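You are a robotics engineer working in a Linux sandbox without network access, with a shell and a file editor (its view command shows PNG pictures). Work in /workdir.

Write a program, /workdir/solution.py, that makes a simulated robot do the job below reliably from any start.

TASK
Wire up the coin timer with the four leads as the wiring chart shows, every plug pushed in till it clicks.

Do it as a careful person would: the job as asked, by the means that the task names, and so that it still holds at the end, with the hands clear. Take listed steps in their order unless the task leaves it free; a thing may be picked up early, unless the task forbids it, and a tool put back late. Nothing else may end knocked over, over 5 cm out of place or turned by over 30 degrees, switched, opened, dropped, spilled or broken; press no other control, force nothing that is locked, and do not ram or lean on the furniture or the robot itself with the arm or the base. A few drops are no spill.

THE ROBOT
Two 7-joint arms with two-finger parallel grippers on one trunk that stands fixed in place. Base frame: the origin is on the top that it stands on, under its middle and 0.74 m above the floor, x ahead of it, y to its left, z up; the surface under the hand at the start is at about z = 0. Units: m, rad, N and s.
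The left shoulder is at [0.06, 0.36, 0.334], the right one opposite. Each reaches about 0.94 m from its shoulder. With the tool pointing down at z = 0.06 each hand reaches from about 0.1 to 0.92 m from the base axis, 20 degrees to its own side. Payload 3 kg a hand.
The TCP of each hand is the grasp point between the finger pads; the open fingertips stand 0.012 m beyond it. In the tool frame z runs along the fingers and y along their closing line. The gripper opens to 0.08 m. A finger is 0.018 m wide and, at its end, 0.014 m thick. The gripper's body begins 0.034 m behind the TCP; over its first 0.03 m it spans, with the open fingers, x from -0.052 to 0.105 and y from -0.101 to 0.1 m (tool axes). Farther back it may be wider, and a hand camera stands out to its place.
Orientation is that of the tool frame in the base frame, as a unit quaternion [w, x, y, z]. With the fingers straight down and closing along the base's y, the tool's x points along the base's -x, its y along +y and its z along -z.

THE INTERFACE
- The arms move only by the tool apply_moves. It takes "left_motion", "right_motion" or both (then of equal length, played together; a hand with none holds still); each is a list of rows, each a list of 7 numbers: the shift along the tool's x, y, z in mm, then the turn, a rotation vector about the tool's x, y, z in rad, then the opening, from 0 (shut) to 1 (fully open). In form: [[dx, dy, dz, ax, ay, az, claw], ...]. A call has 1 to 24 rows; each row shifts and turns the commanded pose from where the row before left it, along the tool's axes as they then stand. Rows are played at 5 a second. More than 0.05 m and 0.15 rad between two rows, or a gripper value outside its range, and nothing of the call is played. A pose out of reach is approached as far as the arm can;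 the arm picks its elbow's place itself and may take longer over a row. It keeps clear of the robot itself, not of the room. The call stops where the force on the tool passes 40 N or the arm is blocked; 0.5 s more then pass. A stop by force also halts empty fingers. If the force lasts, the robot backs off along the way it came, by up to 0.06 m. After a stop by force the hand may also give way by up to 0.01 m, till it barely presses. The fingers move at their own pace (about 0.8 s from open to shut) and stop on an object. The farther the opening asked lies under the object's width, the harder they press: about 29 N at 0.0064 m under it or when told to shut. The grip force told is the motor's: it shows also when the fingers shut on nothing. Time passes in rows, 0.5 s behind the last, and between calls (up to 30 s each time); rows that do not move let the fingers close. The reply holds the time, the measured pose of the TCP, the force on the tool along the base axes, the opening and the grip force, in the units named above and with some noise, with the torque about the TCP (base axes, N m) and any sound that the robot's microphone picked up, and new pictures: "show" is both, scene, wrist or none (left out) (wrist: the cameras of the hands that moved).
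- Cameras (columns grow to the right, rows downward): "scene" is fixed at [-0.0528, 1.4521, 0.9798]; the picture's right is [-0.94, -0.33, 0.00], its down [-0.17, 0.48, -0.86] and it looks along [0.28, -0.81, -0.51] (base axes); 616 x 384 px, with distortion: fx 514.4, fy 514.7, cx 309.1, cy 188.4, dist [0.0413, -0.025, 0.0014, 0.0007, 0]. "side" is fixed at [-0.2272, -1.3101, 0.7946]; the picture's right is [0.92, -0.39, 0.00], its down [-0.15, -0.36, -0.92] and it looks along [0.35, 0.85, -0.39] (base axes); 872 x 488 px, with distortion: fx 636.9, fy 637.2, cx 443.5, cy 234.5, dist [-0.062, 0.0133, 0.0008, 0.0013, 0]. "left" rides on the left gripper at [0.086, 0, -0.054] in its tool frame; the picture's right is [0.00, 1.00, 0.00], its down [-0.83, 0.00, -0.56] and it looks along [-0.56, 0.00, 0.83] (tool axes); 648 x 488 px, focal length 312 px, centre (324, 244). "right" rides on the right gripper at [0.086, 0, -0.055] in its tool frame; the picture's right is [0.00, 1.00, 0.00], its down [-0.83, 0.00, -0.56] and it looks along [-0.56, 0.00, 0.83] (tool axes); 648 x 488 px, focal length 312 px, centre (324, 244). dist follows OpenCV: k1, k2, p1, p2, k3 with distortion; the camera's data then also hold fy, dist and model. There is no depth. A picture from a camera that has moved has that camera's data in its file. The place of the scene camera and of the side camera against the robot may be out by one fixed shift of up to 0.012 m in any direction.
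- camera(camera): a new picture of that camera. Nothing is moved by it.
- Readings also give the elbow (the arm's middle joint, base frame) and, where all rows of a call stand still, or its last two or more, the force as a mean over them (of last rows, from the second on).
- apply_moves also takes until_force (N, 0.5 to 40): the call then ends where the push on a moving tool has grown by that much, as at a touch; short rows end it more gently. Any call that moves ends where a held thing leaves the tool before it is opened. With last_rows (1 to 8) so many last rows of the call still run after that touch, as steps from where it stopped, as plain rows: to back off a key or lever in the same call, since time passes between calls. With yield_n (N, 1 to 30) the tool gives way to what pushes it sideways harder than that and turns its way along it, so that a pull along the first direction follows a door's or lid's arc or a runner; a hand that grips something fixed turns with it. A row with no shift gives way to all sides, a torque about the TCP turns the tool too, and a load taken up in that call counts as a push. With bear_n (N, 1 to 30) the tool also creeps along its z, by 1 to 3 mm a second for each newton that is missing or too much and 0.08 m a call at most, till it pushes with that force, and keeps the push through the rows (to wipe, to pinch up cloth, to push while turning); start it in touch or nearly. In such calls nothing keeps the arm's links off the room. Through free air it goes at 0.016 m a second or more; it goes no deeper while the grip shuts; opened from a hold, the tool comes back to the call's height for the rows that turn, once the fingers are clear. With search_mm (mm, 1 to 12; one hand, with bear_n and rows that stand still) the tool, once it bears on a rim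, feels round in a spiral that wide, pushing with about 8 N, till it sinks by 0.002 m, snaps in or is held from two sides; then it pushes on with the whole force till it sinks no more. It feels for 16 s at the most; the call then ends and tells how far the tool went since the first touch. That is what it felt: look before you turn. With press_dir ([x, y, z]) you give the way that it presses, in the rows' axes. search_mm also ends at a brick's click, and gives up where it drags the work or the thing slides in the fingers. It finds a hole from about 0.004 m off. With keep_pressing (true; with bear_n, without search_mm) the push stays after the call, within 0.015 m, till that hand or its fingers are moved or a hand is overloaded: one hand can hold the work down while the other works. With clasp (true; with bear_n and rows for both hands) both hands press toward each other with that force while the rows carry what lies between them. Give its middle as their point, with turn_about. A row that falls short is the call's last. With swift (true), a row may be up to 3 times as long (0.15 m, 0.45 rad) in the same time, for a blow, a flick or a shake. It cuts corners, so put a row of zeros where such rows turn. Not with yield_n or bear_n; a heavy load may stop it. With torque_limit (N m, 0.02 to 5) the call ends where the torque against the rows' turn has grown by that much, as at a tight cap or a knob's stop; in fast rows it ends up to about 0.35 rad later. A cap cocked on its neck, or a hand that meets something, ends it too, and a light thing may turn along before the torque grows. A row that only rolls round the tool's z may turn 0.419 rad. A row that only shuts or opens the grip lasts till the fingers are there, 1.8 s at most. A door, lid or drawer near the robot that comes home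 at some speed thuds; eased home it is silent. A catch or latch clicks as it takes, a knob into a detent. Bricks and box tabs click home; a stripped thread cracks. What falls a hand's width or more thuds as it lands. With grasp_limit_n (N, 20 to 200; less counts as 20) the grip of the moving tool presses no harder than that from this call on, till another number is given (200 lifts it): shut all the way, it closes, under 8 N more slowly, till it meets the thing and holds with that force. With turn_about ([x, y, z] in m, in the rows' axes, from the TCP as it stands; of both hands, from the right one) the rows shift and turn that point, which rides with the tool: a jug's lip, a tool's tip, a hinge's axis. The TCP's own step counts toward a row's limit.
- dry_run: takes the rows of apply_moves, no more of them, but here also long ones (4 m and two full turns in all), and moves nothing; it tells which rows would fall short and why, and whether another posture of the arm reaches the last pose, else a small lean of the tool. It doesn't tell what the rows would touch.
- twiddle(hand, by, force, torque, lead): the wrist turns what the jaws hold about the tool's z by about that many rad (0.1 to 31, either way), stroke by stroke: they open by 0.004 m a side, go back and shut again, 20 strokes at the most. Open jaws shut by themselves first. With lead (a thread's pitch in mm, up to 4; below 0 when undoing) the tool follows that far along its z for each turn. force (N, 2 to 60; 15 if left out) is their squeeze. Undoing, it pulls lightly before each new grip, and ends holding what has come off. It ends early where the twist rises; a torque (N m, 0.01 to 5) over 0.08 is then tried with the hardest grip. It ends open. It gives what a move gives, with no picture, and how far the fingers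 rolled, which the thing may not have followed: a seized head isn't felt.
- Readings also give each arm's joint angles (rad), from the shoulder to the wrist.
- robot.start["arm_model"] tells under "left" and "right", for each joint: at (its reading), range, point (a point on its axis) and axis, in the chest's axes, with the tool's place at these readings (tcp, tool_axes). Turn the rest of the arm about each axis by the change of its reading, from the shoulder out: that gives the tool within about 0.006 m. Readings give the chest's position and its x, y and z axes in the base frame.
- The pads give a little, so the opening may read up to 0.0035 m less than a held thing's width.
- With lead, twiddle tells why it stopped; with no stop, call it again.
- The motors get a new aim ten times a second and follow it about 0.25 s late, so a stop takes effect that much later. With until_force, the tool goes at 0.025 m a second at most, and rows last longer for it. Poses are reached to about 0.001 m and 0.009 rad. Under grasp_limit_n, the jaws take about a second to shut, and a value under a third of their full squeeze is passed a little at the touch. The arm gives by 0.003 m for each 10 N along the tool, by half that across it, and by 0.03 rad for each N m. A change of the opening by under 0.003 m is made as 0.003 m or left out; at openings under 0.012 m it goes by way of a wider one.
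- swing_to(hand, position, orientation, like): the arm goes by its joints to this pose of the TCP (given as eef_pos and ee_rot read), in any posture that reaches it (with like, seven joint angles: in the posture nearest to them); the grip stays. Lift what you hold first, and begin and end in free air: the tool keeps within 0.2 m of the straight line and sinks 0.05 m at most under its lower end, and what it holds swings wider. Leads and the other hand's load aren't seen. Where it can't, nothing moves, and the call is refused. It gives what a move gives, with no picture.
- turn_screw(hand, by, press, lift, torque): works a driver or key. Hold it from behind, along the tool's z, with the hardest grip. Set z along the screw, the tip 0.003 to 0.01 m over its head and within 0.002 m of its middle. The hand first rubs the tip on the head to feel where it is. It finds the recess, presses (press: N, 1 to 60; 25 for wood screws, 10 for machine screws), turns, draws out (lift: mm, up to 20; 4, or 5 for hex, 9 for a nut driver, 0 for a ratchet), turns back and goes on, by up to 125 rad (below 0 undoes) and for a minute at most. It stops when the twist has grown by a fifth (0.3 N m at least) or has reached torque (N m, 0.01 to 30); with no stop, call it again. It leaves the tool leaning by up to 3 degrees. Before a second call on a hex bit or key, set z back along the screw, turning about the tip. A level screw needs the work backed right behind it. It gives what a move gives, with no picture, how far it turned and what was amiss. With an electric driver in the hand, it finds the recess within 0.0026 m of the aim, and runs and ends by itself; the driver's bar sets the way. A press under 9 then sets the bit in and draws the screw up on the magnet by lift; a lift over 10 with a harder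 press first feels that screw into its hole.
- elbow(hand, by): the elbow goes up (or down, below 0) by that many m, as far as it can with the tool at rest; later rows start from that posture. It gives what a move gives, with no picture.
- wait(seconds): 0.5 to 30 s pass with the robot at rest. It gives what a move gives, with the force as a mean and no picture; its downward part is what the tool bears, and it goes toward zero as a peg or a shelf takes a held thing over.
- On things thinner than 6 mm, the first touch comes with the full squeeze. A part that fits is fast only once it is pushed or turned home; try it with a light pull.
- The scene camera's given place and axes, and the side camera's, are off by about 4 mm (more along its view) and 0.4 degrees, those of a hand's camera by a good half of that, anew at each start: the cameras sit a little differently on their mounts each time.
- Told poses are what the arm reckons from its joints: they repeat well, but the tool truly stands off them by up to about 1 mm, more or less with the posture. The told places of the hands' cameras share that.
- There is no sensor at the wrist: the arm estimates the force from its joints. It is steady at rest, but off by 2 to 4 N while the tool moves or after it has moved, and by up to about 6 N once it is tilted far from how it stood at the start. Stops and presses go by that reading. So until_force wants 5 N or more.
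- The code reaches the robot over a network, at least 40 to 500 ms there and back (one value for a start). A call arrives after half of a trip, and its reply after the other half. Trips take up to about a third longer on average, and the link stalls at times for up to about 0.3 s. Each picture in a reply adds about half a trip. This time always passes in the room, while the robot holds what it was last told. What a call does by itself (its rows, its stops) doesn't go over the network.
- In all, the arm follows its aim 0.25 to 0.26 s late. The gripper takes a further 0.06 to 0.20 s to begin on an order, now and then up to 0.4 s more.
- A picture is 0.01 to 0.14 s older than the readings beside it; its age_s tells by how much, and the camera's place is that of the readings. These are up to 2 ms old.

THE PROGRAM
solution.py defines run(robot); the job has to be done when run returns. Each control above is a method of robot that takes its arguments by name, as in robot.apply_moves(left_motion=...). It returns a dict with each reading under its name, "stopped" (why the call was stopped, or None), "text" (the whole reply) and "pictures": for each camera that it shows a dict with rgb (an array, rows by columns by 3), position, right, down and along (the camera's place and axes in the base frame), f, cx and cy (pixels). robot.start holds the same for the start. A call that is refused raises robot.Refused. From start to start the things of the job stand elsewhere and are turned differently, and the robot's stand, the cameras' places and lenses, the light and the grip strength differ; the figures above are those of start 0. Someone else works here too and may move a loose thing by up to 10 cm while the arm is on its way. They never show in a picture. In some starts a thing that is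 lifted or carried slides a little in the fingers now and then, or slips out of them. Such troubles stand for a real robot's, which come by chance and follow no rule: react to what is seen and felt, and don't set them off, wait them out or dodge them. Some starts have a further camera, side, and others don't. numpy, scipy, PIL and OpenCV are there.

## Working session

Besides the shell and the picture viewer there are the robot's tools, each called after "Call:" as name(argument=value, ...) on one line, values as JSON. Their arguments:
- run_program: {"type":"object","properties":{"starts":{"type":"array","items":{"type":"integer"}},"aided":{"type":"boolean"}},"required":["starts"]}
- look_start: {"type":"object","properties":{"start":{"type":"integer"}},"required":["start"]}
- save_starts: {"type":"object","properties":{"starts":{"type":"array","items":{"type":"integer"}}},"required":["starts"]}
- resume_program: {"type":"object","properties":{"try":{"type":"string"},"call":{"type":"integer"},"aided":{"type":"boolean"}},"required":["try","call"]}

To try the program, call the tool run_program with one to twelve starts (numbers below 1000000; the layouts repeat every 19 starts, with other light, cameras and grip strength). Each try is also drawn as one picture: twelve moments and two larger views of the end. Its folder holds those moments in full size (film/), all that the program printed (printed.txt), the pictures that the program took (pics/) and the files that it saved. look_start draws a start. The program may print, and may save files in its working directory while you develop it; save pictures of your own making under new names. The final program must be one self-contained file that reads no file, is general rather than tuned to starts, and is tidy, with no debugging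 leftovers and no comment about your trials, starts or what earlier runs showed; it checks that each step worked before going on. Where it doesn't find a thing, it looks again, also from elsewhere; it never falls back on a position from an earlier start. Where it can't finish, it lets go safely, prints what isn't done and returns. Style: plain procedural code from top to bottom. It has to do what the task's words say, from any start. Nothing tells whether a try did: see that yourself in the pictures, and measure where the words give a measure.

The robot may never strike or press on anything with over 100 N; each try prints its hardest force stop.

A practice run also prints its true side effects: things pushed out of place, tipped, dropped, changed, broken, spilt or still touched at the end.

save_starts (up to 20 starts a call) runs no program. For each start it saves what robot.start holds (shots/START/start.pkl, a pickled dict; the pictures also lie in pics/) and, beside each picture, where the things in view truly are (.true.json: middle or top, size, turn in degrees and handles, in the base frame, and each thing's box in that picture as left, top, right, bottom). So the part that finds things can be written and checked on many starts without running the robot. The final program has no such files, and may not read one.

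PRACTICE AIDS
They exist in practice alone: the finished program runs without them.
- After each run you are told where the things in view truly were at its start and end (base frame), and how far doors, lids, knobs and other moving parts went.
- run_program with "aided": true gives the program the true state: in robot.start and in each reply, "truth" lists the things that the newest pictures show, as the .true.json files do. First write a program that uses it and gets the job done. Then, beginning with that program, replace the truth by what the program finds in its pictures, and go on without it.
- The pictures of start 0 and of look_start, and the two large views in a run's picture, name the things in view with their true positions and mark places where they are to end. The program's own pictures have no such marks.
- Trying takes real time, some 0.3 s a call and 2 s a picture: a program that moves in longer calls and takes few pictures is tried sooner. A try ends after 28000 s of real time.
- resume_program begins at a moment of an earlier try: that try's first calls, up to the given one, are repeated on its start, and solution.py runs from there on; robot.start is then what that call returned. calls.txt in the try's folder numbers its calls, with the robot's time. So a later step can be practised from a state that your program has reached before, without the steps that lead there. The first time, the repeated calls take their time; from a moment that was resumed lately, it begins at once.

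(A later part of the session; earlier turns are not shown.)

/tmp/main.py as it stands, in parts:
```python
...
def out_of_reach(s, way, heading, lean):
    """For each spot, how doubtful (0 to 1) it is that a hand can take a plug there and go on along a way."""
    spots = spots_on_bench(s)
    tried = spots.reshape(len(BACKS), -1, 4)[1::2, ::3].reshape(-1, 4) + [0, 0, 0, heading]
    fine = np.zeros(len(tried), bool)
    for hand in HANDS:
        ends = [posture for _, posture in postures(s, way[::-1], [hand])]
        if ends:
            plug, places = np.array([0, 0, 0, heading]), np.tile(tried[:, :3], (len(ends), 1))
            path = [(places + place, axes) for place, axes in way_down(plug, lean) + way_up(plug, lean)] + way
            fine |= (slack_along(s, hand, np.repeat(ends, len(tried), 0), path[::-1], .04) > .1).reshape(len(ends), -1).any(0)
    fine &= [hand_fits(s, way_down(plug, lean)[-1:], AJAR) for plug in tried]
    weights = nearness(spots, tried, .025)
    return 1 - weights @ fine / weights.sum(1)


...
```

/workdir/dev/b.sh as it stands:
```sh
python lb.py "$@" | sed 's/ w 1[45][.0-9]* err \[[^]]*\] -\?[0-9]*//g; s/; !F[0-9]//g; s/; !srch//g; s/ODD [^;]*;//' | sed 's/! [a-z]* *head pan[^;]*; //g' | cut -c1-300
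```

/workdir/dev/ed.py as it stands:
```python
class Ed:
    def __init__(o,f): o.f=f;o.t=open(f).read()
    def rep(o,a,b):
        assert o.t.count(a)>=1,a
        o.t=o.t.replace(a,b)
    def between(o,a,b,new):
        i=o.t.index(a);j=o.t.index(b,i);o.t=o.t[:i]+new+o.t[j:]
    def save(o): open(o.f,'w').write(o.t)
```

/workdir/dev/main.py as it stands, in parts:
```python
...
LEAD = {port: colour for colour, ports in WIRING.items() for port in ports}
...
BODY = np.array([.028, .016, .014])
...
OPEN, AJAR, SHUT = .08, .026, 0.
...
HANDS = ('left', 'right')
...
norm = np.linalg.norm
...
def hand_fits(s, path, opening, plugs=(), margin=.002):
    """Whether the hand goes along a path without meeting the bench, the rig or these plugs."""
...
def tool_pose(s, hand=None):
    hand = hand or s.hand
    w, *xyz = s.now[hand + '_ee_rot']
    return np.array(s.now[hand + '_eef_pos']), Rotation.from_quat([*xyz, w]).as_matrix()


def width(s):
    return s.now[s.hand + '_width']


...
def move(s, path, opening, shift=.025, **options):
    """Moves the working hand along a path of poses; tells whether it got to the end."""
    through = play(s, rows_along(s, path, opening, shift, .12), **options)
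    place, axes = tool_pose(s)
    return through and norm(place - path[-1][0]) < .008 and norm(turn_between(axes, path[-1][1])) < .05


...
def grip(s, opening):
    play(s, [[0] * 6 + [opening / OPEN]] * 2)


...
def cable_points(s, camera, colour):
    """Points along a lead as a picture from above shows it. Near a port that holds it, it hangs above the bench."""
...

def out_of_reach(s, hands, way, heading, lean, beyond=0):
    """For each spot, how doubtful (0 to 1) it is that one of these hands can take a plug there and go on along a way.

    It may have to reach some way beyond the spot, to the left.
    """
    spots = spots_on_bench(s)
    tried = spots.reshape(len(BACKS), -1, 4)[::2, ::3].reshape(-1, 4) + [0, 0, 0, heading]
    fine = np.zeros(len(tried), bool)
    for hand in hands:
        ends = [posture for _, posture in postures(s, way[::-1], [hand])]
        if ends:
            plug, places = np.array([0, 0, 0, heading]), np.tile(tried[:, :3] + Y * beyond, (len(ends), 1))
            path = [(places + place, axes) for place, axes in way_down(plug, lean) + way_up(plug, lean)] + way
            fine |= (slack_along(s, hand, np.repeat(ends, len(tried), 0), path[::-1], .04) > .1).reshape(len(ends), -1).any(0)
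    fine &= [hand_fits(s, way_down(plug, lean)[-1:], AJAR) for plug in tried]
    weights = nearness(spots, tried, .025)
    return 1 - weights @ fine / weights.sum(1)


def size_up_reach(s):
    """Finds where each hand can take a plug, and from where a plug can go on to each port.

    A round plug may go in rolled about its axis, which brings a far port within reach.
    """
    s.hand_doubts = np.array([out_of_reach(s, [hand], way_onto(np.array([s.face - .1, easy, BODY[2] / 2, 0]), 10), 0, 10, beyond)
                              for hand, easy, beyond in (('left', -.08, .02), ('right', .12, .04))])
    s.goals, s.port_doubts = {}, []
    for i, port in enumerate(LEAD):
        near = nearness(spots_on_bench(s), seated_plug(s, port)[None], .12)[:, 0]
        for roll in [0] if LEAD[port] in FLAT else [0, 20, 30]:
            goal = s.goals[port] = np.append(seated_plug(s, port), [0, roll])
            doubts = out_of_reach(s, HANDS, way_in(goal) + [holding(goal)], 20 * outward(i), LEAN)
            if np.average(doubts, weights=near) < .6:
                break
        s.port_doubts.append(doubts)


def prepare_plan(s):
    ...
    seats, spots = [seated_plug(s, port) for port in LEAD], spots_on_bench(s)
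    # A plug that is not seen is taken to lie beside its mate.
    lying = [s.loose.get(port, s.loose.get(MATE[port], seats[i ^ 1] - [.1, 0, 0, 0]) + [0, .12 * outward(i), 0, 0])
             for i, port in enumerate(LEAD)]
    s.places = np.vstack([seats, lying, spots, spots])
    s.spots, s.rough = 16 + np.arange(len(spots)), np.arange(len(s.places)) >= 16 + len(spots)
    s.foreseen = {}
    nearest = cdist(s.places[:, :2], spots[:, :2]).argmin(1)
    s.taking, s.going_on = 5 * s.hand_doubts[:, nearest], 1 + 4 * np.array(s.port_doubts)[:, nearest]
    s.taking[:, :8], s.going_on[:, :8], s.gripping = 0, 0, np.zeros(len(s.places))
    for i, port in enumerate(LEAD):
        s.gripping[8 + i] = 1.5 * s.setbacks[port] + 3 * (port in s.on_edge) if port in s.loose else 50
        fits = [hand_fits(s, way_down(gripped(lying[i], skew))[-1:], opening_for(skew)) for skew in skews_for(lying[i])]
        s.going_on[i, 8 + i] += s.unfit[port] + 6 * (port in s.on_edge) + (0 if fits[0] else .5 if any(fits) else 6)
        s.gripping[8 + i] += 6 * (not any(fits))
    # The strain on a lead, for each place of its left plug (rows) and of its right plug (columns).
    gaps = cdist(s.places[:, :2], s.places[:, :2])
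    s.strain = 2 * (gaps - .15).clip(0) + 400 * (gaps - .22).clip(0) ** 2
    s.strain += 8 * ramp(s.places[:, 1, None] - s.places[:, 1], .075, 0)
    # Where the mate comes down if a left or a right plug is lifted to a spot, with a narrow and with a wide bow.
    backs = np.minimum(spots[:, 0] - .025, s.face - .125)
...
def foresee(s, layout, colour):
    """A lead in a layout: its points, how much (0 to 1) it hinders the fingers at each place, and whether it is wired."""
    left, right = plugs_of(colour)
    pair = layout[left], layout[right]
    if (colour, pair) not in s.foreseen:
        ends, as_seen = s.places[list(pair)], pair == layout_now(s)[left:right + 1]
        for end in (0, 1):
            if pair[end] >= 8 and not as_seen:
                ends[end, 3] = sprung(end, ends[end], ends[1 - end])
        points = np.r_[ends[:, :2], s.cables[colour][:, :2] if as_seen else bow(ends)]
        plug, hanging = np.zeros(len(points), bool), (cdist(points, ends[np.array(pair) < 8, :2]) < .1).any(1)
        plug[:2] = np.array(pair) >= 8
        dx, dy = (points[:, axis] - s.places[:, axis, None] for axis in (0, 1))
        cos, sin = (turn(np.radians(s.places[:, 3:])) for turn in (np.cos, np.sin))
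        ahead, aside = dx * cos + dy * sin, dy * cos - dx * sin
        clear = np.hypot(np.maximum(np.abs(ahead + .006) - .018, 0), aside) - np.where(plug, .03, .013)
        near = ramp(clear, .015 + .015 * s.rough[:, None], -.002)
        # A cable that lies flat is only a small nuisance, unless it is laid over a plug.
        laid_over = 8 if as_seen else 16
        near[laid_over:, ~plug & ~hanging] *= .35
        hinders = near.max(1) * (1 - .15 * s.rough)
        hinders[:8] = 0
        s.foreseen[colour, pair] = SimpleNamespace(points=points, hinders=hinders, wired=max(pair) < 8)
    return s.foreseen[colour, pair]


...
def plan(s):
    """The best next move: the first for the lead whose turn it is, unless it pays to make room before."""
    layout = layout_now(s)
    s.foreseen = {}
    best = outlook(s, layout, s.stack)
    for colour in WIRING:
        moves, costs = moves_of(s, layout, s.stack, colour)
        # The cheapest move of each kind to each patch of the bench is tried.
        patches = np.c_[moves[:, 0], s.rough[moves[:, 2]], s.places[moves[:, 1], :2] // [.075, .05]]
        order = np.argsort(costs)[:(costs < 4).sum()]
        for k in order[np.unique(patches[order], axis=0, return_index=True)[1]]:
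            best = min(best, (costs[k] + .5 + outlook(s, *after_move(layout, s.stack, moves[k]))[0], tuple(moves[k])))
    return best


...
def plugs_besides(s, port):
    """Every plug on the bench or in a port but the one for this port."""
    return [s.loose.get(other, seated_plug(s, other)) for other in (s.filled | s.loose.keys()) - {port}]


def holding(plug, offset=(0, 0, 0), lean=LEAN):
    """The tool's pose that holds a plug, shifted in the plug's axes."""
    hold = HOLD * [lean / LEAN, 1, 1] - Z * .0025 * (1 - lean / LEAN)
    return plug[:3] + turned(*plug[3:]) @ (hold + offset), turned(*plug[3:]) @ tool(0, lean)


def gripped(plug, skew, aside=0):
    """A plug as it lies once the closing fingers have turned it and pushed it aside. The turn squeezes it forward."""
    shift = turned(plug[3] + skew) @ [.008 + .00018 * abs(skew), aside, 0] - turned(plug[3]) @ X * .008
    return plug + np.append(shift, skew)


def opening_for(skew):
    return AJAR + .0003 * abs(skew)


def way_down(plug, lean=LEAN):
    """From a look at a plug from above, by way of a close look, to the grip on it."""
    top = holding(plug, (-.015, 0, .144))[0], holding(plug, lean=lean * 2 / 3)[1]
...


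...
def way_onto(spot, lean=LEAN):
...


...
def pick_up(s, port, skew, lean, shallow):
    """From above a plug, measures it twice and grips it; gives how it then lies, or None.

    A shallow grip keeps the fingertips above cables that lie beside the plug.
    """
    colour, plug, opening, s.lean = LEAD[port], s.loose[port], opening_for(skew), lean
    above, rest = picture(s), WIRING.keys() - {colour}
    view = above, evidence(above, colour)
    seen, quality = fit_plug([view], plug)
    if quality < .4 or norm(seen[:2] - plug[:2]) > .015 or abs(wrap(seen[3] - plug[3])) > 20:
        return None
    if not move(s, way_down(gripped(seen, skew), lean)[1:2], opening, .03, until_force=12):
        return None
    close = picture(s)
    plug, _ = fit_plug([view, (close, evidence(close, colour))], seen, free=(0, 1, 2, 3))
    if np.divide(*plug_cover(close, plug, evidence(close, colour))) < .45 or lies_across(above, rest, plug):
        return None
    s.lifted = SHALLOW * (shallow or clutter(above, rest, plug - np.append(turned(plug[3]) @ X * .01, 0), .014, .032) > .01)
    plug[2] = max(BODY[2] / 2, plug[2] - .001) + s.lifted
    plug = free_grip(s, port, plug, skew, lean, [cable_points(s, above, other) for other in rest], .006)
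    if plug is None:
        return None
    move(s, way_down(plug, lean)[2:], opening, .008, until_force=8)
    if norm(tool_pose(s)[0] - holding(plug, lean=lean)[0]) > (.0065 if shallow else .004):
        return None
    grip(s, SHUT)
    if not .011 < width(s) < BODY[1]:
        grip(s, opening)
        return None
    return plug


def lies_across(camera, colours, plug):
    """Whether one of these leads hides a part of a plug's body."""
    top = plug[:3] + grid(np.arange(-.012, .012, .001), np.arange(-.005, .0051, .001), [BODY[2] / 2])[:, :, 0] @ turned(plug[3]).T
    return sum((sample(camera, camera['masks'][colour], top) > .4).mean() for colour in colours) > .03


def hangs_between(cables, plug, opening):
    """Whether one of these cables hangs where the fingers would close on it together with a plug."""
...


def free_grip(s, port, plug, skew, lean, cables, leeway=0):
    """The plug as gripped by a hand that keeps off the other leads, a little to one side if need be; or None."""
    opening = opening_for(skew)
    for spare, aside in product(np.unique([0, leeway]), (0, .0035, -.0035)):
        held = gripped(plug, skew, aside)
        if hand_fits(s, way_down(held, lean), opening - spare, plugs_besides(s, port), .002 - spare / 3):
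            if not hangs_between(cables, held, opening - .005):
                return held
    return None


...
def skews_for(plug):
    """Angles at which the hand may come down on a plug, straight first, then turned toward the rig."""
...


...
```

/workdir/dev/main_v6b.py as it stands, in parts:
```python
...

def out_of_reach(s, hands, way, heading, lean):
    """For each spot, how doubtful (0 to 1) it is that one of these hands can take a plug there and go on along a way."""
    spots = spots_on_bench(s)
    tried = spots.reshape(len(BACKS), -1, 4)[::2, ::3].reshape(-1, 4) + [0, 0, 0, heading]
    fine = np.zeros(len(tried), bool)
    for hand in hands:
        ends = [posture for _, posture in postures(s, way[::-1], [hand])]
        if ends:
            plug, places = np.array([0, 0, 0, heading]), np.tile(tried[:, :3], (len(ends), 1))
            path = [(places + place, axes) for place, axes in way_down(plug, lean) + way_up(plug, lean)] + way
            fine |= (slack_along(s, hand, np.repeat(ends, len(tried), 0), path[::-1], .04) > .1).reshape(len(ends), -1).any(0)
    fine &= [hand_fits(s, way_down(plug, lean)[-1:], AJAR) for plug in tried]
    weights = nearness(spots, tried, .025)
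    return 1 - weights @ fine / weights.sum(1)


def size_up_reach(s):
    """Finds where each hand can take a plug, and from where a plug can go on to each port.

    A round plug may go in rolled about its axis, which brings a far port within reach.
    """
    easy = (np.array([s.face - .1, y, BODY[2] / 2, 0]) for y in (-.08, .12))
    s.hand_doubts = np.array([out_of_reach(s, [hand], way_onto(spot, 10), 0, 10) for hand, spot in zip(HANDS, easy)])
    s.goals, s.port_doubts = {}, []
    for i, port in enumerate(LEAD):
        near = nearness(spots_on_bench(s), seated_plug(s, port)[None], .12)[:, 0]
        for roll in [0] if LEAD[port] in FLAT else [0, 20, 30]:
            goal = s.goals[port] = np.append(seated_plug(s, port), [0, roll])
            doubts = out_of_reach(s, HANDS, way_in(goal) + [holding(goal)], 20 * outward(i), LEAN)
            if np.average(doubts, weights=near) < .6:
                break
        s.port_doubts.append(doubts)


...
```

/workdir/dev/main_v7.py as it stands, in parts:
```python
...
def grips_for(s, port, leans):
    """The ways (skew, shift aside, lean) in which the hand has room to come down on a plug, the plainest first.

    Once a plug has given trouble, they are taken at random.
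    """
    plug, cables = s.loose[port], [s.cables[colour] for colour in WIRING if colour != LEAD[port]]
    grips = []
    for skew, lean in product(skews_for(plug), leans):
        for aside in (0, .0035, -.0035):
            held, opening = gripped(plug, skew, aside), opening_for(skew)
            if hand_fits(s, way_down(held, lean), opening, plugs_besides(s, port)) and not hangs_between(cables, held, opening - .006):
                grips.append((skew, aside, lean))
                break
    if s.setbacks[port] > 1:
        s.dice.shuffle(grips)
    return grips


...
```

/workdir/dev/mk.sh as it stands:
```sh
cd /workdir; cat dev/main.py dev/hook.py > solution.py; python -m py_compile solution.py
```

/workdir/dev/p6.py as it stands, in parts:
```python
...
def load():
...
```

View /workdir/runs/024_start11/film.png

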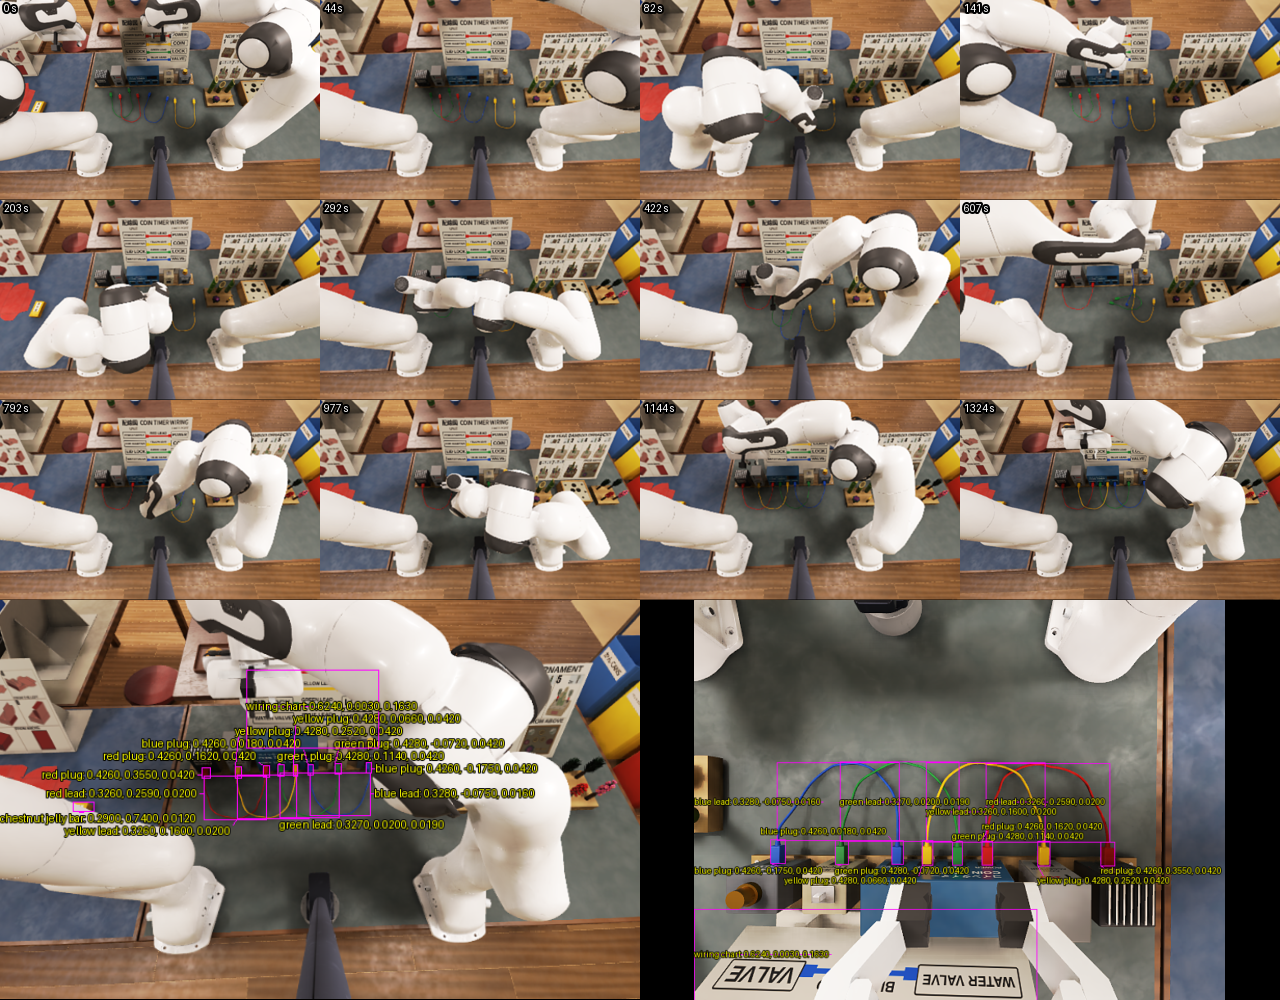

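```bash
cd /workdir/dev; python - <<'E'
import cv2,numpy as np,glob,pickle
I=[cv2.imread('/workdir/runs/024_start16/pics/%d_right.png'%n) for n in (280,282)]
d='/workdir/runs/024_start12/'
S=sorted(glob.glob(d+'pics/*_right.png'))
print([x[-13:-10] for x in S])
I.append(cv2.imdecode(pickle.load(open(sorted(glob.glob(d+'survey_2[34]*.pkl'))[0],'rb'))['cam']['png'],1))
I.append(cv2.imread([x for x in S if int(x[-13:-10])>280][1]))
cv2.imwrite('s.png',np.vstack([np.hstack(I[:2]),np.hstack(I[2:])]))
E
grep "pick gR" /workdir/runs/024_start1[26]/log.txt | cut -c26-200; sh b.sh 11 024
```

```text
['000', '007', '015', '017', '021', '140', '142', '156', '161', '163', '169', '178', '182', '184', '190', '204', '212', '214', '230', '234', '236', '242', '250', '254', '256', '262', '274', '281', '283', '287', '290', '293', '297', '299', '305', '307', '311', '316', '318', '322', '329', '331', '335', '341', '343', '347', '351', '353', '357', '360', '363', '367', '369', '374', '376', '390', '394', '396', '409', '413', '415', '420', '432', '436', '438', '443', '455', '535']
/log.txt: 559 #237   pick gR r sk-12 l30 sh None w 29.2 line 21 (g [49 230 37] z7 90 14)
/log.txt: 584 #246   pick gR r sk-12 l30 sh None w 29.2 line 21 (g [49 230 37] z7 90 14)
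/log.txt: 634 #259   pick gR r sk-12 l30 sh None w 29.2 line 21 (g [49 230 37] z7 90 14)
/log.txt: 665 #269   pick gR r sk-12 l30 sh None w 29.2 line 21 (g [49 230 37] z7 90 14)
/log.txt: 704 #281   pick gR r sk-12 l30 sh None w 29.2 line 21 (g [49 230 37] z7 90 14)
/log.txt: 743 #292   pick gR r sk-12 l30 sh None w 29.2 line 21 (g [49 230 37] z7 90 14)
/log.txt: 779 #301   pick gR r sk-12 l30 sh None w 29.2 line 21 (g [49 230 37] z7 90 14)
/log.txt: 819 #310   pick gR r sk-12 l30 sh None w 29.2 line 21 (g [49 230 37] z7 90 14)
/log.txt: 896 #324   pick gR r sk-24 l30 sh [43 229 13] w 15.1 err [0.9 0.1 -0.0] 0
/log.txt:1016 #361   pick gR r sk0 l30 sh [123 -124 -23] w 15.1 err [-1.6 0.5 -1.0] 0
/log.txt: 514 #239   pick gR r sk0 l10 sh None w 26.4 line 21 (g [79 203 37] z7 90 14)
/log.txt: 526 #247   pick gR r sk0 l10 sh None w 26.4 line 21 (g [79 203 37] z7 90 14)
/log.txt: 544 #258   pick gR r sk-12 l30 sh [75 202 24] w 15.1 err [0.9 -1.5 -0.0] -1
/log.txt: 687 #303   pick gR l sk0 l10 sh [162 -223 -24] w 15.3 err [1.1 -0.4 -3.2] 14
/log.txt: 801 #348   pick gR r sk0 l30 [96 -124 -16] w 15.5 err [2.2 -0.7 -2.0] -1
/workdir/runs/024_start11
rig 438.5 91.0 [3.2 0.2 -0.6] [2.7 -0.4 1.3]; rolls; 
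@14 h0 rL[79 159 11] rR[78 43 8] yL[126 -197 -5] yR[134 -315 -5] gL[61 220 14] gR[34 103 14] bL[72 -33 -18] bR[107 -147 -18] ygrb; P13.2 yL(175,-162); yL l l10 sh ; ! apply  row 3 (left hand): FORCE head pan, tilt: [-0.038, 1.103] (-1.; 
@35 h0 yL[173 -163 0] grby; P13.9 bL(125,-62); bL l l10 sh ; 
@52 h0 bL[125 -62 -7] gryb; P14.4 bR(50,-138); bR l l10 sh ; 
@68 h0 bR[48 -140 5] gybr; P15.0 rR; rR l l30 ; ! apply  row 4 (left hand): FORCE head pan, tilt: [-0.038, 1.103] (-2.; OK; 
@91 h1 gybr; P14.1 rL; rL r l30 ; ! apply  row 5 (right hand): FORCE head pan, tilt: [-0.038, 1.103] (-2; OK; 
@118 h2 gybr; P15.3 bL(175,0)~(200,-112); bL r l10 sh ; 
@136 h2 bL[174 3 -6] bR[199 -119 -16] gyrb; P12.3 gL(100,38)~(125,-75); gL r l10 sh ; 
@154 h2 gL[101 41 -11] gR[130 -72 -20] yrgb; P12.8 yL(50,-200); yL r l10 sh ; ! apply  row 3 (right hand): FORCE head pan, tilt: [-0.038, 1.103] (1.; 
@169 h2 yL[51 -198 -5] rgby; P11.2 bL(75,-112)~(125,-225); bL r l10 sh ; 
@189 h2 gL[134 -47 68] gR[102 -83 107] bL[75 -111 -2] bR[124 -248 -27] yrgb;  P14.5 bR(125,-150)~(150,0); bR l l10 sh ; 
@215 h2 bL[152 1 22] bR[127 -152 14] yrgb;  P11.3 bL; bL r l30 ; OK; 
@242 h3 bR[112 -168 13] yrgb;  P9.6 bR; bR r l30 sh ; OK; 
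@268 h4 yrgb; P9.0 gL(100,-38)~(125,-150); ! apply  row 7 (right hand): FORCE head pan, tilt: [-0.038, 1.103] (1.; gL r sk12 l10 sh None w 29.3 line 24; False; 
@285 h4 yrgb; P10.5 gL(100,-38)~(125,-150); No; P11.7 gL(50,25)~(125,-125); gL r sk12 l10 sh ; 
@304 h4 gL[52 30 -10] gR[137 -130 -23] yrbg;  P6.8 gR; gR r l30 sh ; ! apply  row 5 (right hand): FORCE head pan, tilt: [-0.038, 1.103] (1.; OK; 
@326 h5 gL[52 21 22] ybrg; P5.8 gL; gL r l30 ; ! apply  row 7 (right hand): FORCE head pan, tilt: [-0.038, 1.103] (-0; OK; 
@349 h6 ybrg; P4.8 yL(50,125)~(125,-25); yL r l10 sh ; 
@368 h6 yL[46 129 -4] yR[122 -22 -24] brgy; P2.0 yR; yR r l30 sh ; ! apply  row 5 (right hand): FORCE head pan, tilt: [-0.038, 1.103] (-1; OK; 
@386 h7 brgy;  P1.1 yL; yL r l30 ; ! apply  row 7 (right hand): FORCE head pan, tilt: [-0.038, 1.103] (-1; OK; 
@406 h8 brgy; 
@484 h8 brgy; END real 2.44e+03 cpu 53.3 
```

View /workdir/dev/s.png

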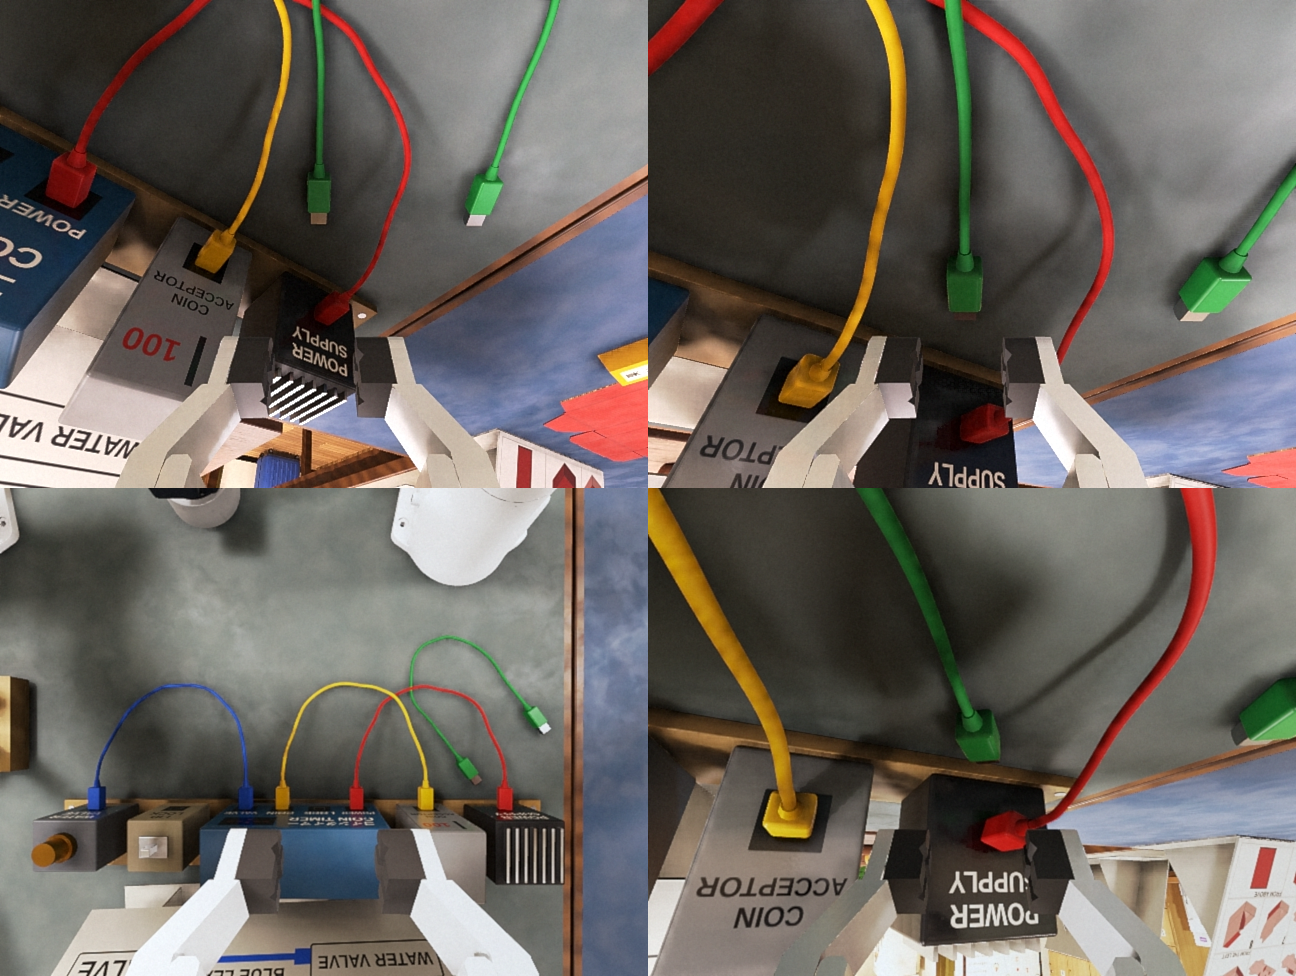

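```bash
cd /workdir/dev; grep -B3 -A6 "laydown" /workdir/runs/024_start18/log.txt | cut -c1-200; python - <<'E'
from ed import Ed
e=Ed('main.py')
e.rep('''def out_of_reach(s, hands, way, heading, lean, beyond=0):
    """For each spot, how doubtful (0 to 1) it is that one of these hands can take a plug there and go on along a way.

    It may have to reach some way beyond the spot, to the left.
    """''','''def out_of_reach(s, hands, way, heading, lean):
    """For each spot, how doubtful (0 to 1) it is that one of these hands can take a plug there and go on along a way."""''')
e.rep("np.tile(tried[:, :3] + Y * beyond, (len(ends), 1))","np.tile(tried[:, :3], (len(ends), 1))")
e.between("    s.hand_doubts = np.array(","    s.goals, s.port_doubts","""    easy = (np.array([s.face - .1, y, BODY[2] / 2, 0]) for y in (-.08, .12))
    s.hand_doubts = np.array([out_of_reach(s, [hand], way_onto(spot, 10), 0, 10) for hand, spot in zip(HANDS, easy)])
""")
e.rep("""    s.taking, s.going_on = 5 * s.hand_doubts[:, nearest], 1 + 4 * np.array(s.port_doubts)[:, nearest]
""","""    s.taking, s.going_on = 5 * s.hand_doubts[:, nearest], 1 + 4 * np.array(s.port_doubts)[:, nearest]
    # No plug is put near the left border of a hand's reach, beyond which it might be lost.
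    beyond = cdist(s.places[16:, :2] + [0, .0375], spots[:, :2]).argmin(1)
    s.taking[:, 16:] = np.maximum(s.taking[:, 16:], 5 * s.hand_doubts[:, beyond])
""")
e.rep("""        plug, hanging = np.zeros(len(points), bool), (cdist(points, ends[np.array(pair) < 8, :2]) < .1).any(1)
        plug[:2] = np.array(pair) >= 8
""","""        seated = np.array(pair) < 8
        flat = (cdist(points, ends[seated, :2]) > .1).all(1) & (np.arange(len(points)) > 1)
""")
e.rep("aside) - np.where(plug, .03, .013)","aside) - np.r_[.03 + .01 * seated, np.full(len(points) - 2, .013)]")
e.rep("near[laid_over:, ~plug & ~hanging] *= .35","near[laid_over:, flat] *= .35")
e.rep("wired=max(pair) < 8)","wired=seated.all())")
e.rep("colour, plug, opening, s.lean = LEAD[port], s.loose[port], opening_for(skew), lean","colour, plug, s.lean = LEAD[port], s.loose[port], lean")
e.rep("way_down(gripped(seen, skew), lean)[1:2], opening, .03","way_down(gripped(seen, skew), lean)[1:2], opening_for(skew), .03")
e.between("    plug = free_grip(s, port, plug, skew, lean, [cable","    move(s, way_down(plug, lean)[2:]",'''    cables = [cable_points(s, above, other) for other in rest]
    for leeway, skew in product((0, .006), sorted(skews_for(plug), key=lambda other: abs(other - skew))):
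        held, opening = free_grip(s, port, plug, skew, lean, cables, leeway), opening_for(skew)
        if held is not None:
            break
    else:
        return None
''')
e.between("    move(s, way_down(plug, lean)[2:]","def lies_across",'''    move(s, way_down(held, lean)[1:], opening, .008, until_force=8)
    if norm(tool_pose(s)[0] - holding(held, lean=lean)[0]) > (.0065 if shallow else .004):
        return None
    grip(s, SHUT)
    if not .011 < width(s) < BODY[1]:
        grip(s, opening)
        return None
    return held


''')
e.between("    for spare, aside in product(np.unique","    return None\n\n\ndef in_hand",'''    for aside in (0, .0035, -.0035):
        held = gripped(plug, skew, aside)
        fits = hand_fits(s, way_down(held, lean)[1:], opening - leeway, plugs_besides(s, port), .002 - leeway / 3)
        if fits and not hangs_between(cables, held, opening - .005):
            return held
''')
e.rep("costs[k] + .5 + outlook","costs[k] + .8 + outlook")
e.save()
E
rm /tmp/reach6_*; (OMP_NUM_THREADS=1 python p2.py 0 1 2 3 4 6 7 9 11 14 16 > /tmp/a.txt 2>&1 & OMP_NUM_THREADS=1 python p2.py 5 12 13 15 18 8 10 17 > /tmp/b.txt 2>&1; wait); cat /tmp/a.txt /tmp/b.txt | cut -c1-320
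```

```text
 335 #139   plan 19.2 | yL(75,150)~(125,38)
 364 #154   pick yL r sk0 l30 sh [40 -243 -26] w 15.2 err [-1.6 -0.3 -0.0] 0
 407 #160   ! apply  row 3 (right hand): FORCE  (-0.2 0.1 0.5)
 408 #160   laydown
 424 #163   ! apply  row 3 (right hand): FORCE  (0.8 0.2 -1.5)
 427 #164 LIFT yL [75 150 0] [125 38 0] True
 433 #168 SURVEY@164 home 4 yL[110 -1 75] yR[78 -117 -20] gL[39 350 -2] gR[45 230 -2] / stack gyrb r>y:1 r>g:11 y>b:15 g>r:3 b>y:26
 433 #168    odd (y [79 -115 -25] z11 71 29)
 433 #168   plan 11.8 | yR(125,-50)~(150,62)
 448 #176   pick yR r sk0 l10 sh [79 -115 -26] w 15.5 err [0.2 -0.5 -3.5] -1
0 n11 rygb bR:l bL:l rL(100,150)~(125,0):r rR:r rL:r gR(75,-125)~(125,25):r gL:r gR:r yL(100,162)~(125,50):r yR:r yL:r hops 54 10s
1 n11 yrbg bR(100,-175):l bL:l bR:l gR(75,-125)~(125,-12):r rR:r rL:r gL:r gR:r yL(100,162)~(125,50):r yR:r yL:r hops 55 14s
2 n15 gyrb xgR(150,238) xgR(100,212)~(125,325) yL(150,-138):l yL(175,-100)~(200,-213):l yL(200,-138):l bR(100,-150):l bL:r bR:r gR(125,-62)~(150,50):r gL:r gR:r rL(100,162)~(125,50):r rR:r rL:r yR(125,-50)~(150,62):l yR:l yL:l hops 86 33s
3 n10 bygr rR:r rL:r yL(100,138)~(125,25):r bR:l bL:l-12 yR:r yL:r gL(100,-50)~(125,-162):r gR:r gL:r hops 55 10s
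4 n11 rbyg yL(50,-200):l+12 bL:l gL(150,-50)~(175,-200):r bR:l rR:l rL:r yL(75,125)~(125,12):r yR:r yL:r gR:l gL:l hops 77 18s
6 n12 bryg bR(75,-150):r bL:r bR:l gR(75,-125)~(125,-12):r gL:r gR:r rR:r rL:r yL(75,-188):l yL(100,162)~(125,50):r yR:r yL:r hops 72 18s
7 n12 rybg bR(75,-150):l bL:r bR:l rL(100,150):r rR:r rL:r yL(75,125)~(125,12):r yR:r yL:r gR(100,-162)~(125,-50):r gL:r gR:r hops 71 15s
9 n12 gybr rL(100,150):r rR:r rL:r bR(100,-150):r bL:r bR:r gR(75,-125)~(125,25):r gL:r gR:r yL(100,162)~(125,50):r yR:r yL:r hops 51 16s
11 n11 rbgy yL(50,-200):r bL:r bR:r gR(75,-125)~(125,-12):r rR:r rL:r gL:r gR:r yL(100,162)~(125,50):r yR:r yL:r hops 50 16s
14 n10 rgyb rR:r yL(175,62)~(200,-50):r rL:r bL:r bR:r gR(75,-125)~(125,-12):r gL:r-12 gR:r yR:r yL:r hops 48 17s
16 n13 gbry yL(150,-88):l rL(50,150):r rR:r rL:r bR(100,-150)~(125,0):r-12 bL:r bR:r yL(75,125)~(125,12):r yR:r yL:r gR(100,-162)~(125,-50):r gL:r gR:r hops 64 15s
5 n11 ybgr rL:r rR:r bR(100,-150)~(125,0):r bL:r bR:r yR(125,-50)~(150,62):r-24 yR:r yL:r+12 gR(100,-162)~(125,-50):r gL:r gR:r hops 47 11s
12 n12 gryb yL(200,-138):l bR:l-12 bL:l xgR(75,-125)~(125,-13) gR(175,-88)~(200,25):r-12 gL:r gR:r rL(75,162)~(125,50):r rR:r rL:r yL(75,162)~(125,50):r yR:r+12 yL:r hops 55 15s
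13 n12 brgy yL(150,-88):r rR:r rL:r bR(100,-150)~(125,0):r bL:r bR:l yL(75,125)~(125,-25):r yR:r yL:r gR(100,-162)~(125,-50):r gL:r gR:r hops 59 13s
15 n10 ygbr rL:r rR:r+24 yL(75,150)~(125,38):r yR:r yL:r bL:r bR:l gR(100,-162)~(125,-50):r+12l0 gL:r gR:r hops 53 13s
18 n13 yrgb bL(175,0):r bR(150,-175):r rL(50,175)~(125,62):r gR(75,-175)~(125,-62):r rR:r+12 rL:r yL(75,162)~(125,50):r+12 yR:r+24 yL:r gL:r gR:r bL:r bR:l hops 57 24s
8 n11 ygrb bL:r bR:r-12 rL(100,150)~(125,0):r rR:r+12 rL:r yL(100,138)~(125,25):r gR(100,-150)~(125,-38):r yR:r+24 yL:r-12 gL:r gR:r hops 43 10s
10 n11 bgry rL(150,162)~(175,13):r yL(50,50)~(125,-100):l yR:l-24 yL:l bL:l bR:l gR(75,-162)~(125,-50):r rR:r rL:r gL:r gR:r hops 58 16s
17 n13 bgyr xrR(100,238)~(125,350) xgR(75,212)~(125,325) xrL(125,-75)~(150,-225) rR(50,62):r gR(50,-100)~(125,50):r rL:r rR:r gL:r gR:l yL(50,-100)~(125,-213):l yL(75,162)~(125,50):r yR:r yL:r bL(75,-75)~(125,-188):l bR:l bL:l hops 70 26s
```

```bash
cd /workdir/dev; cp main.py main_v9.py; sh mk.sh
```

```text
(no output)
```

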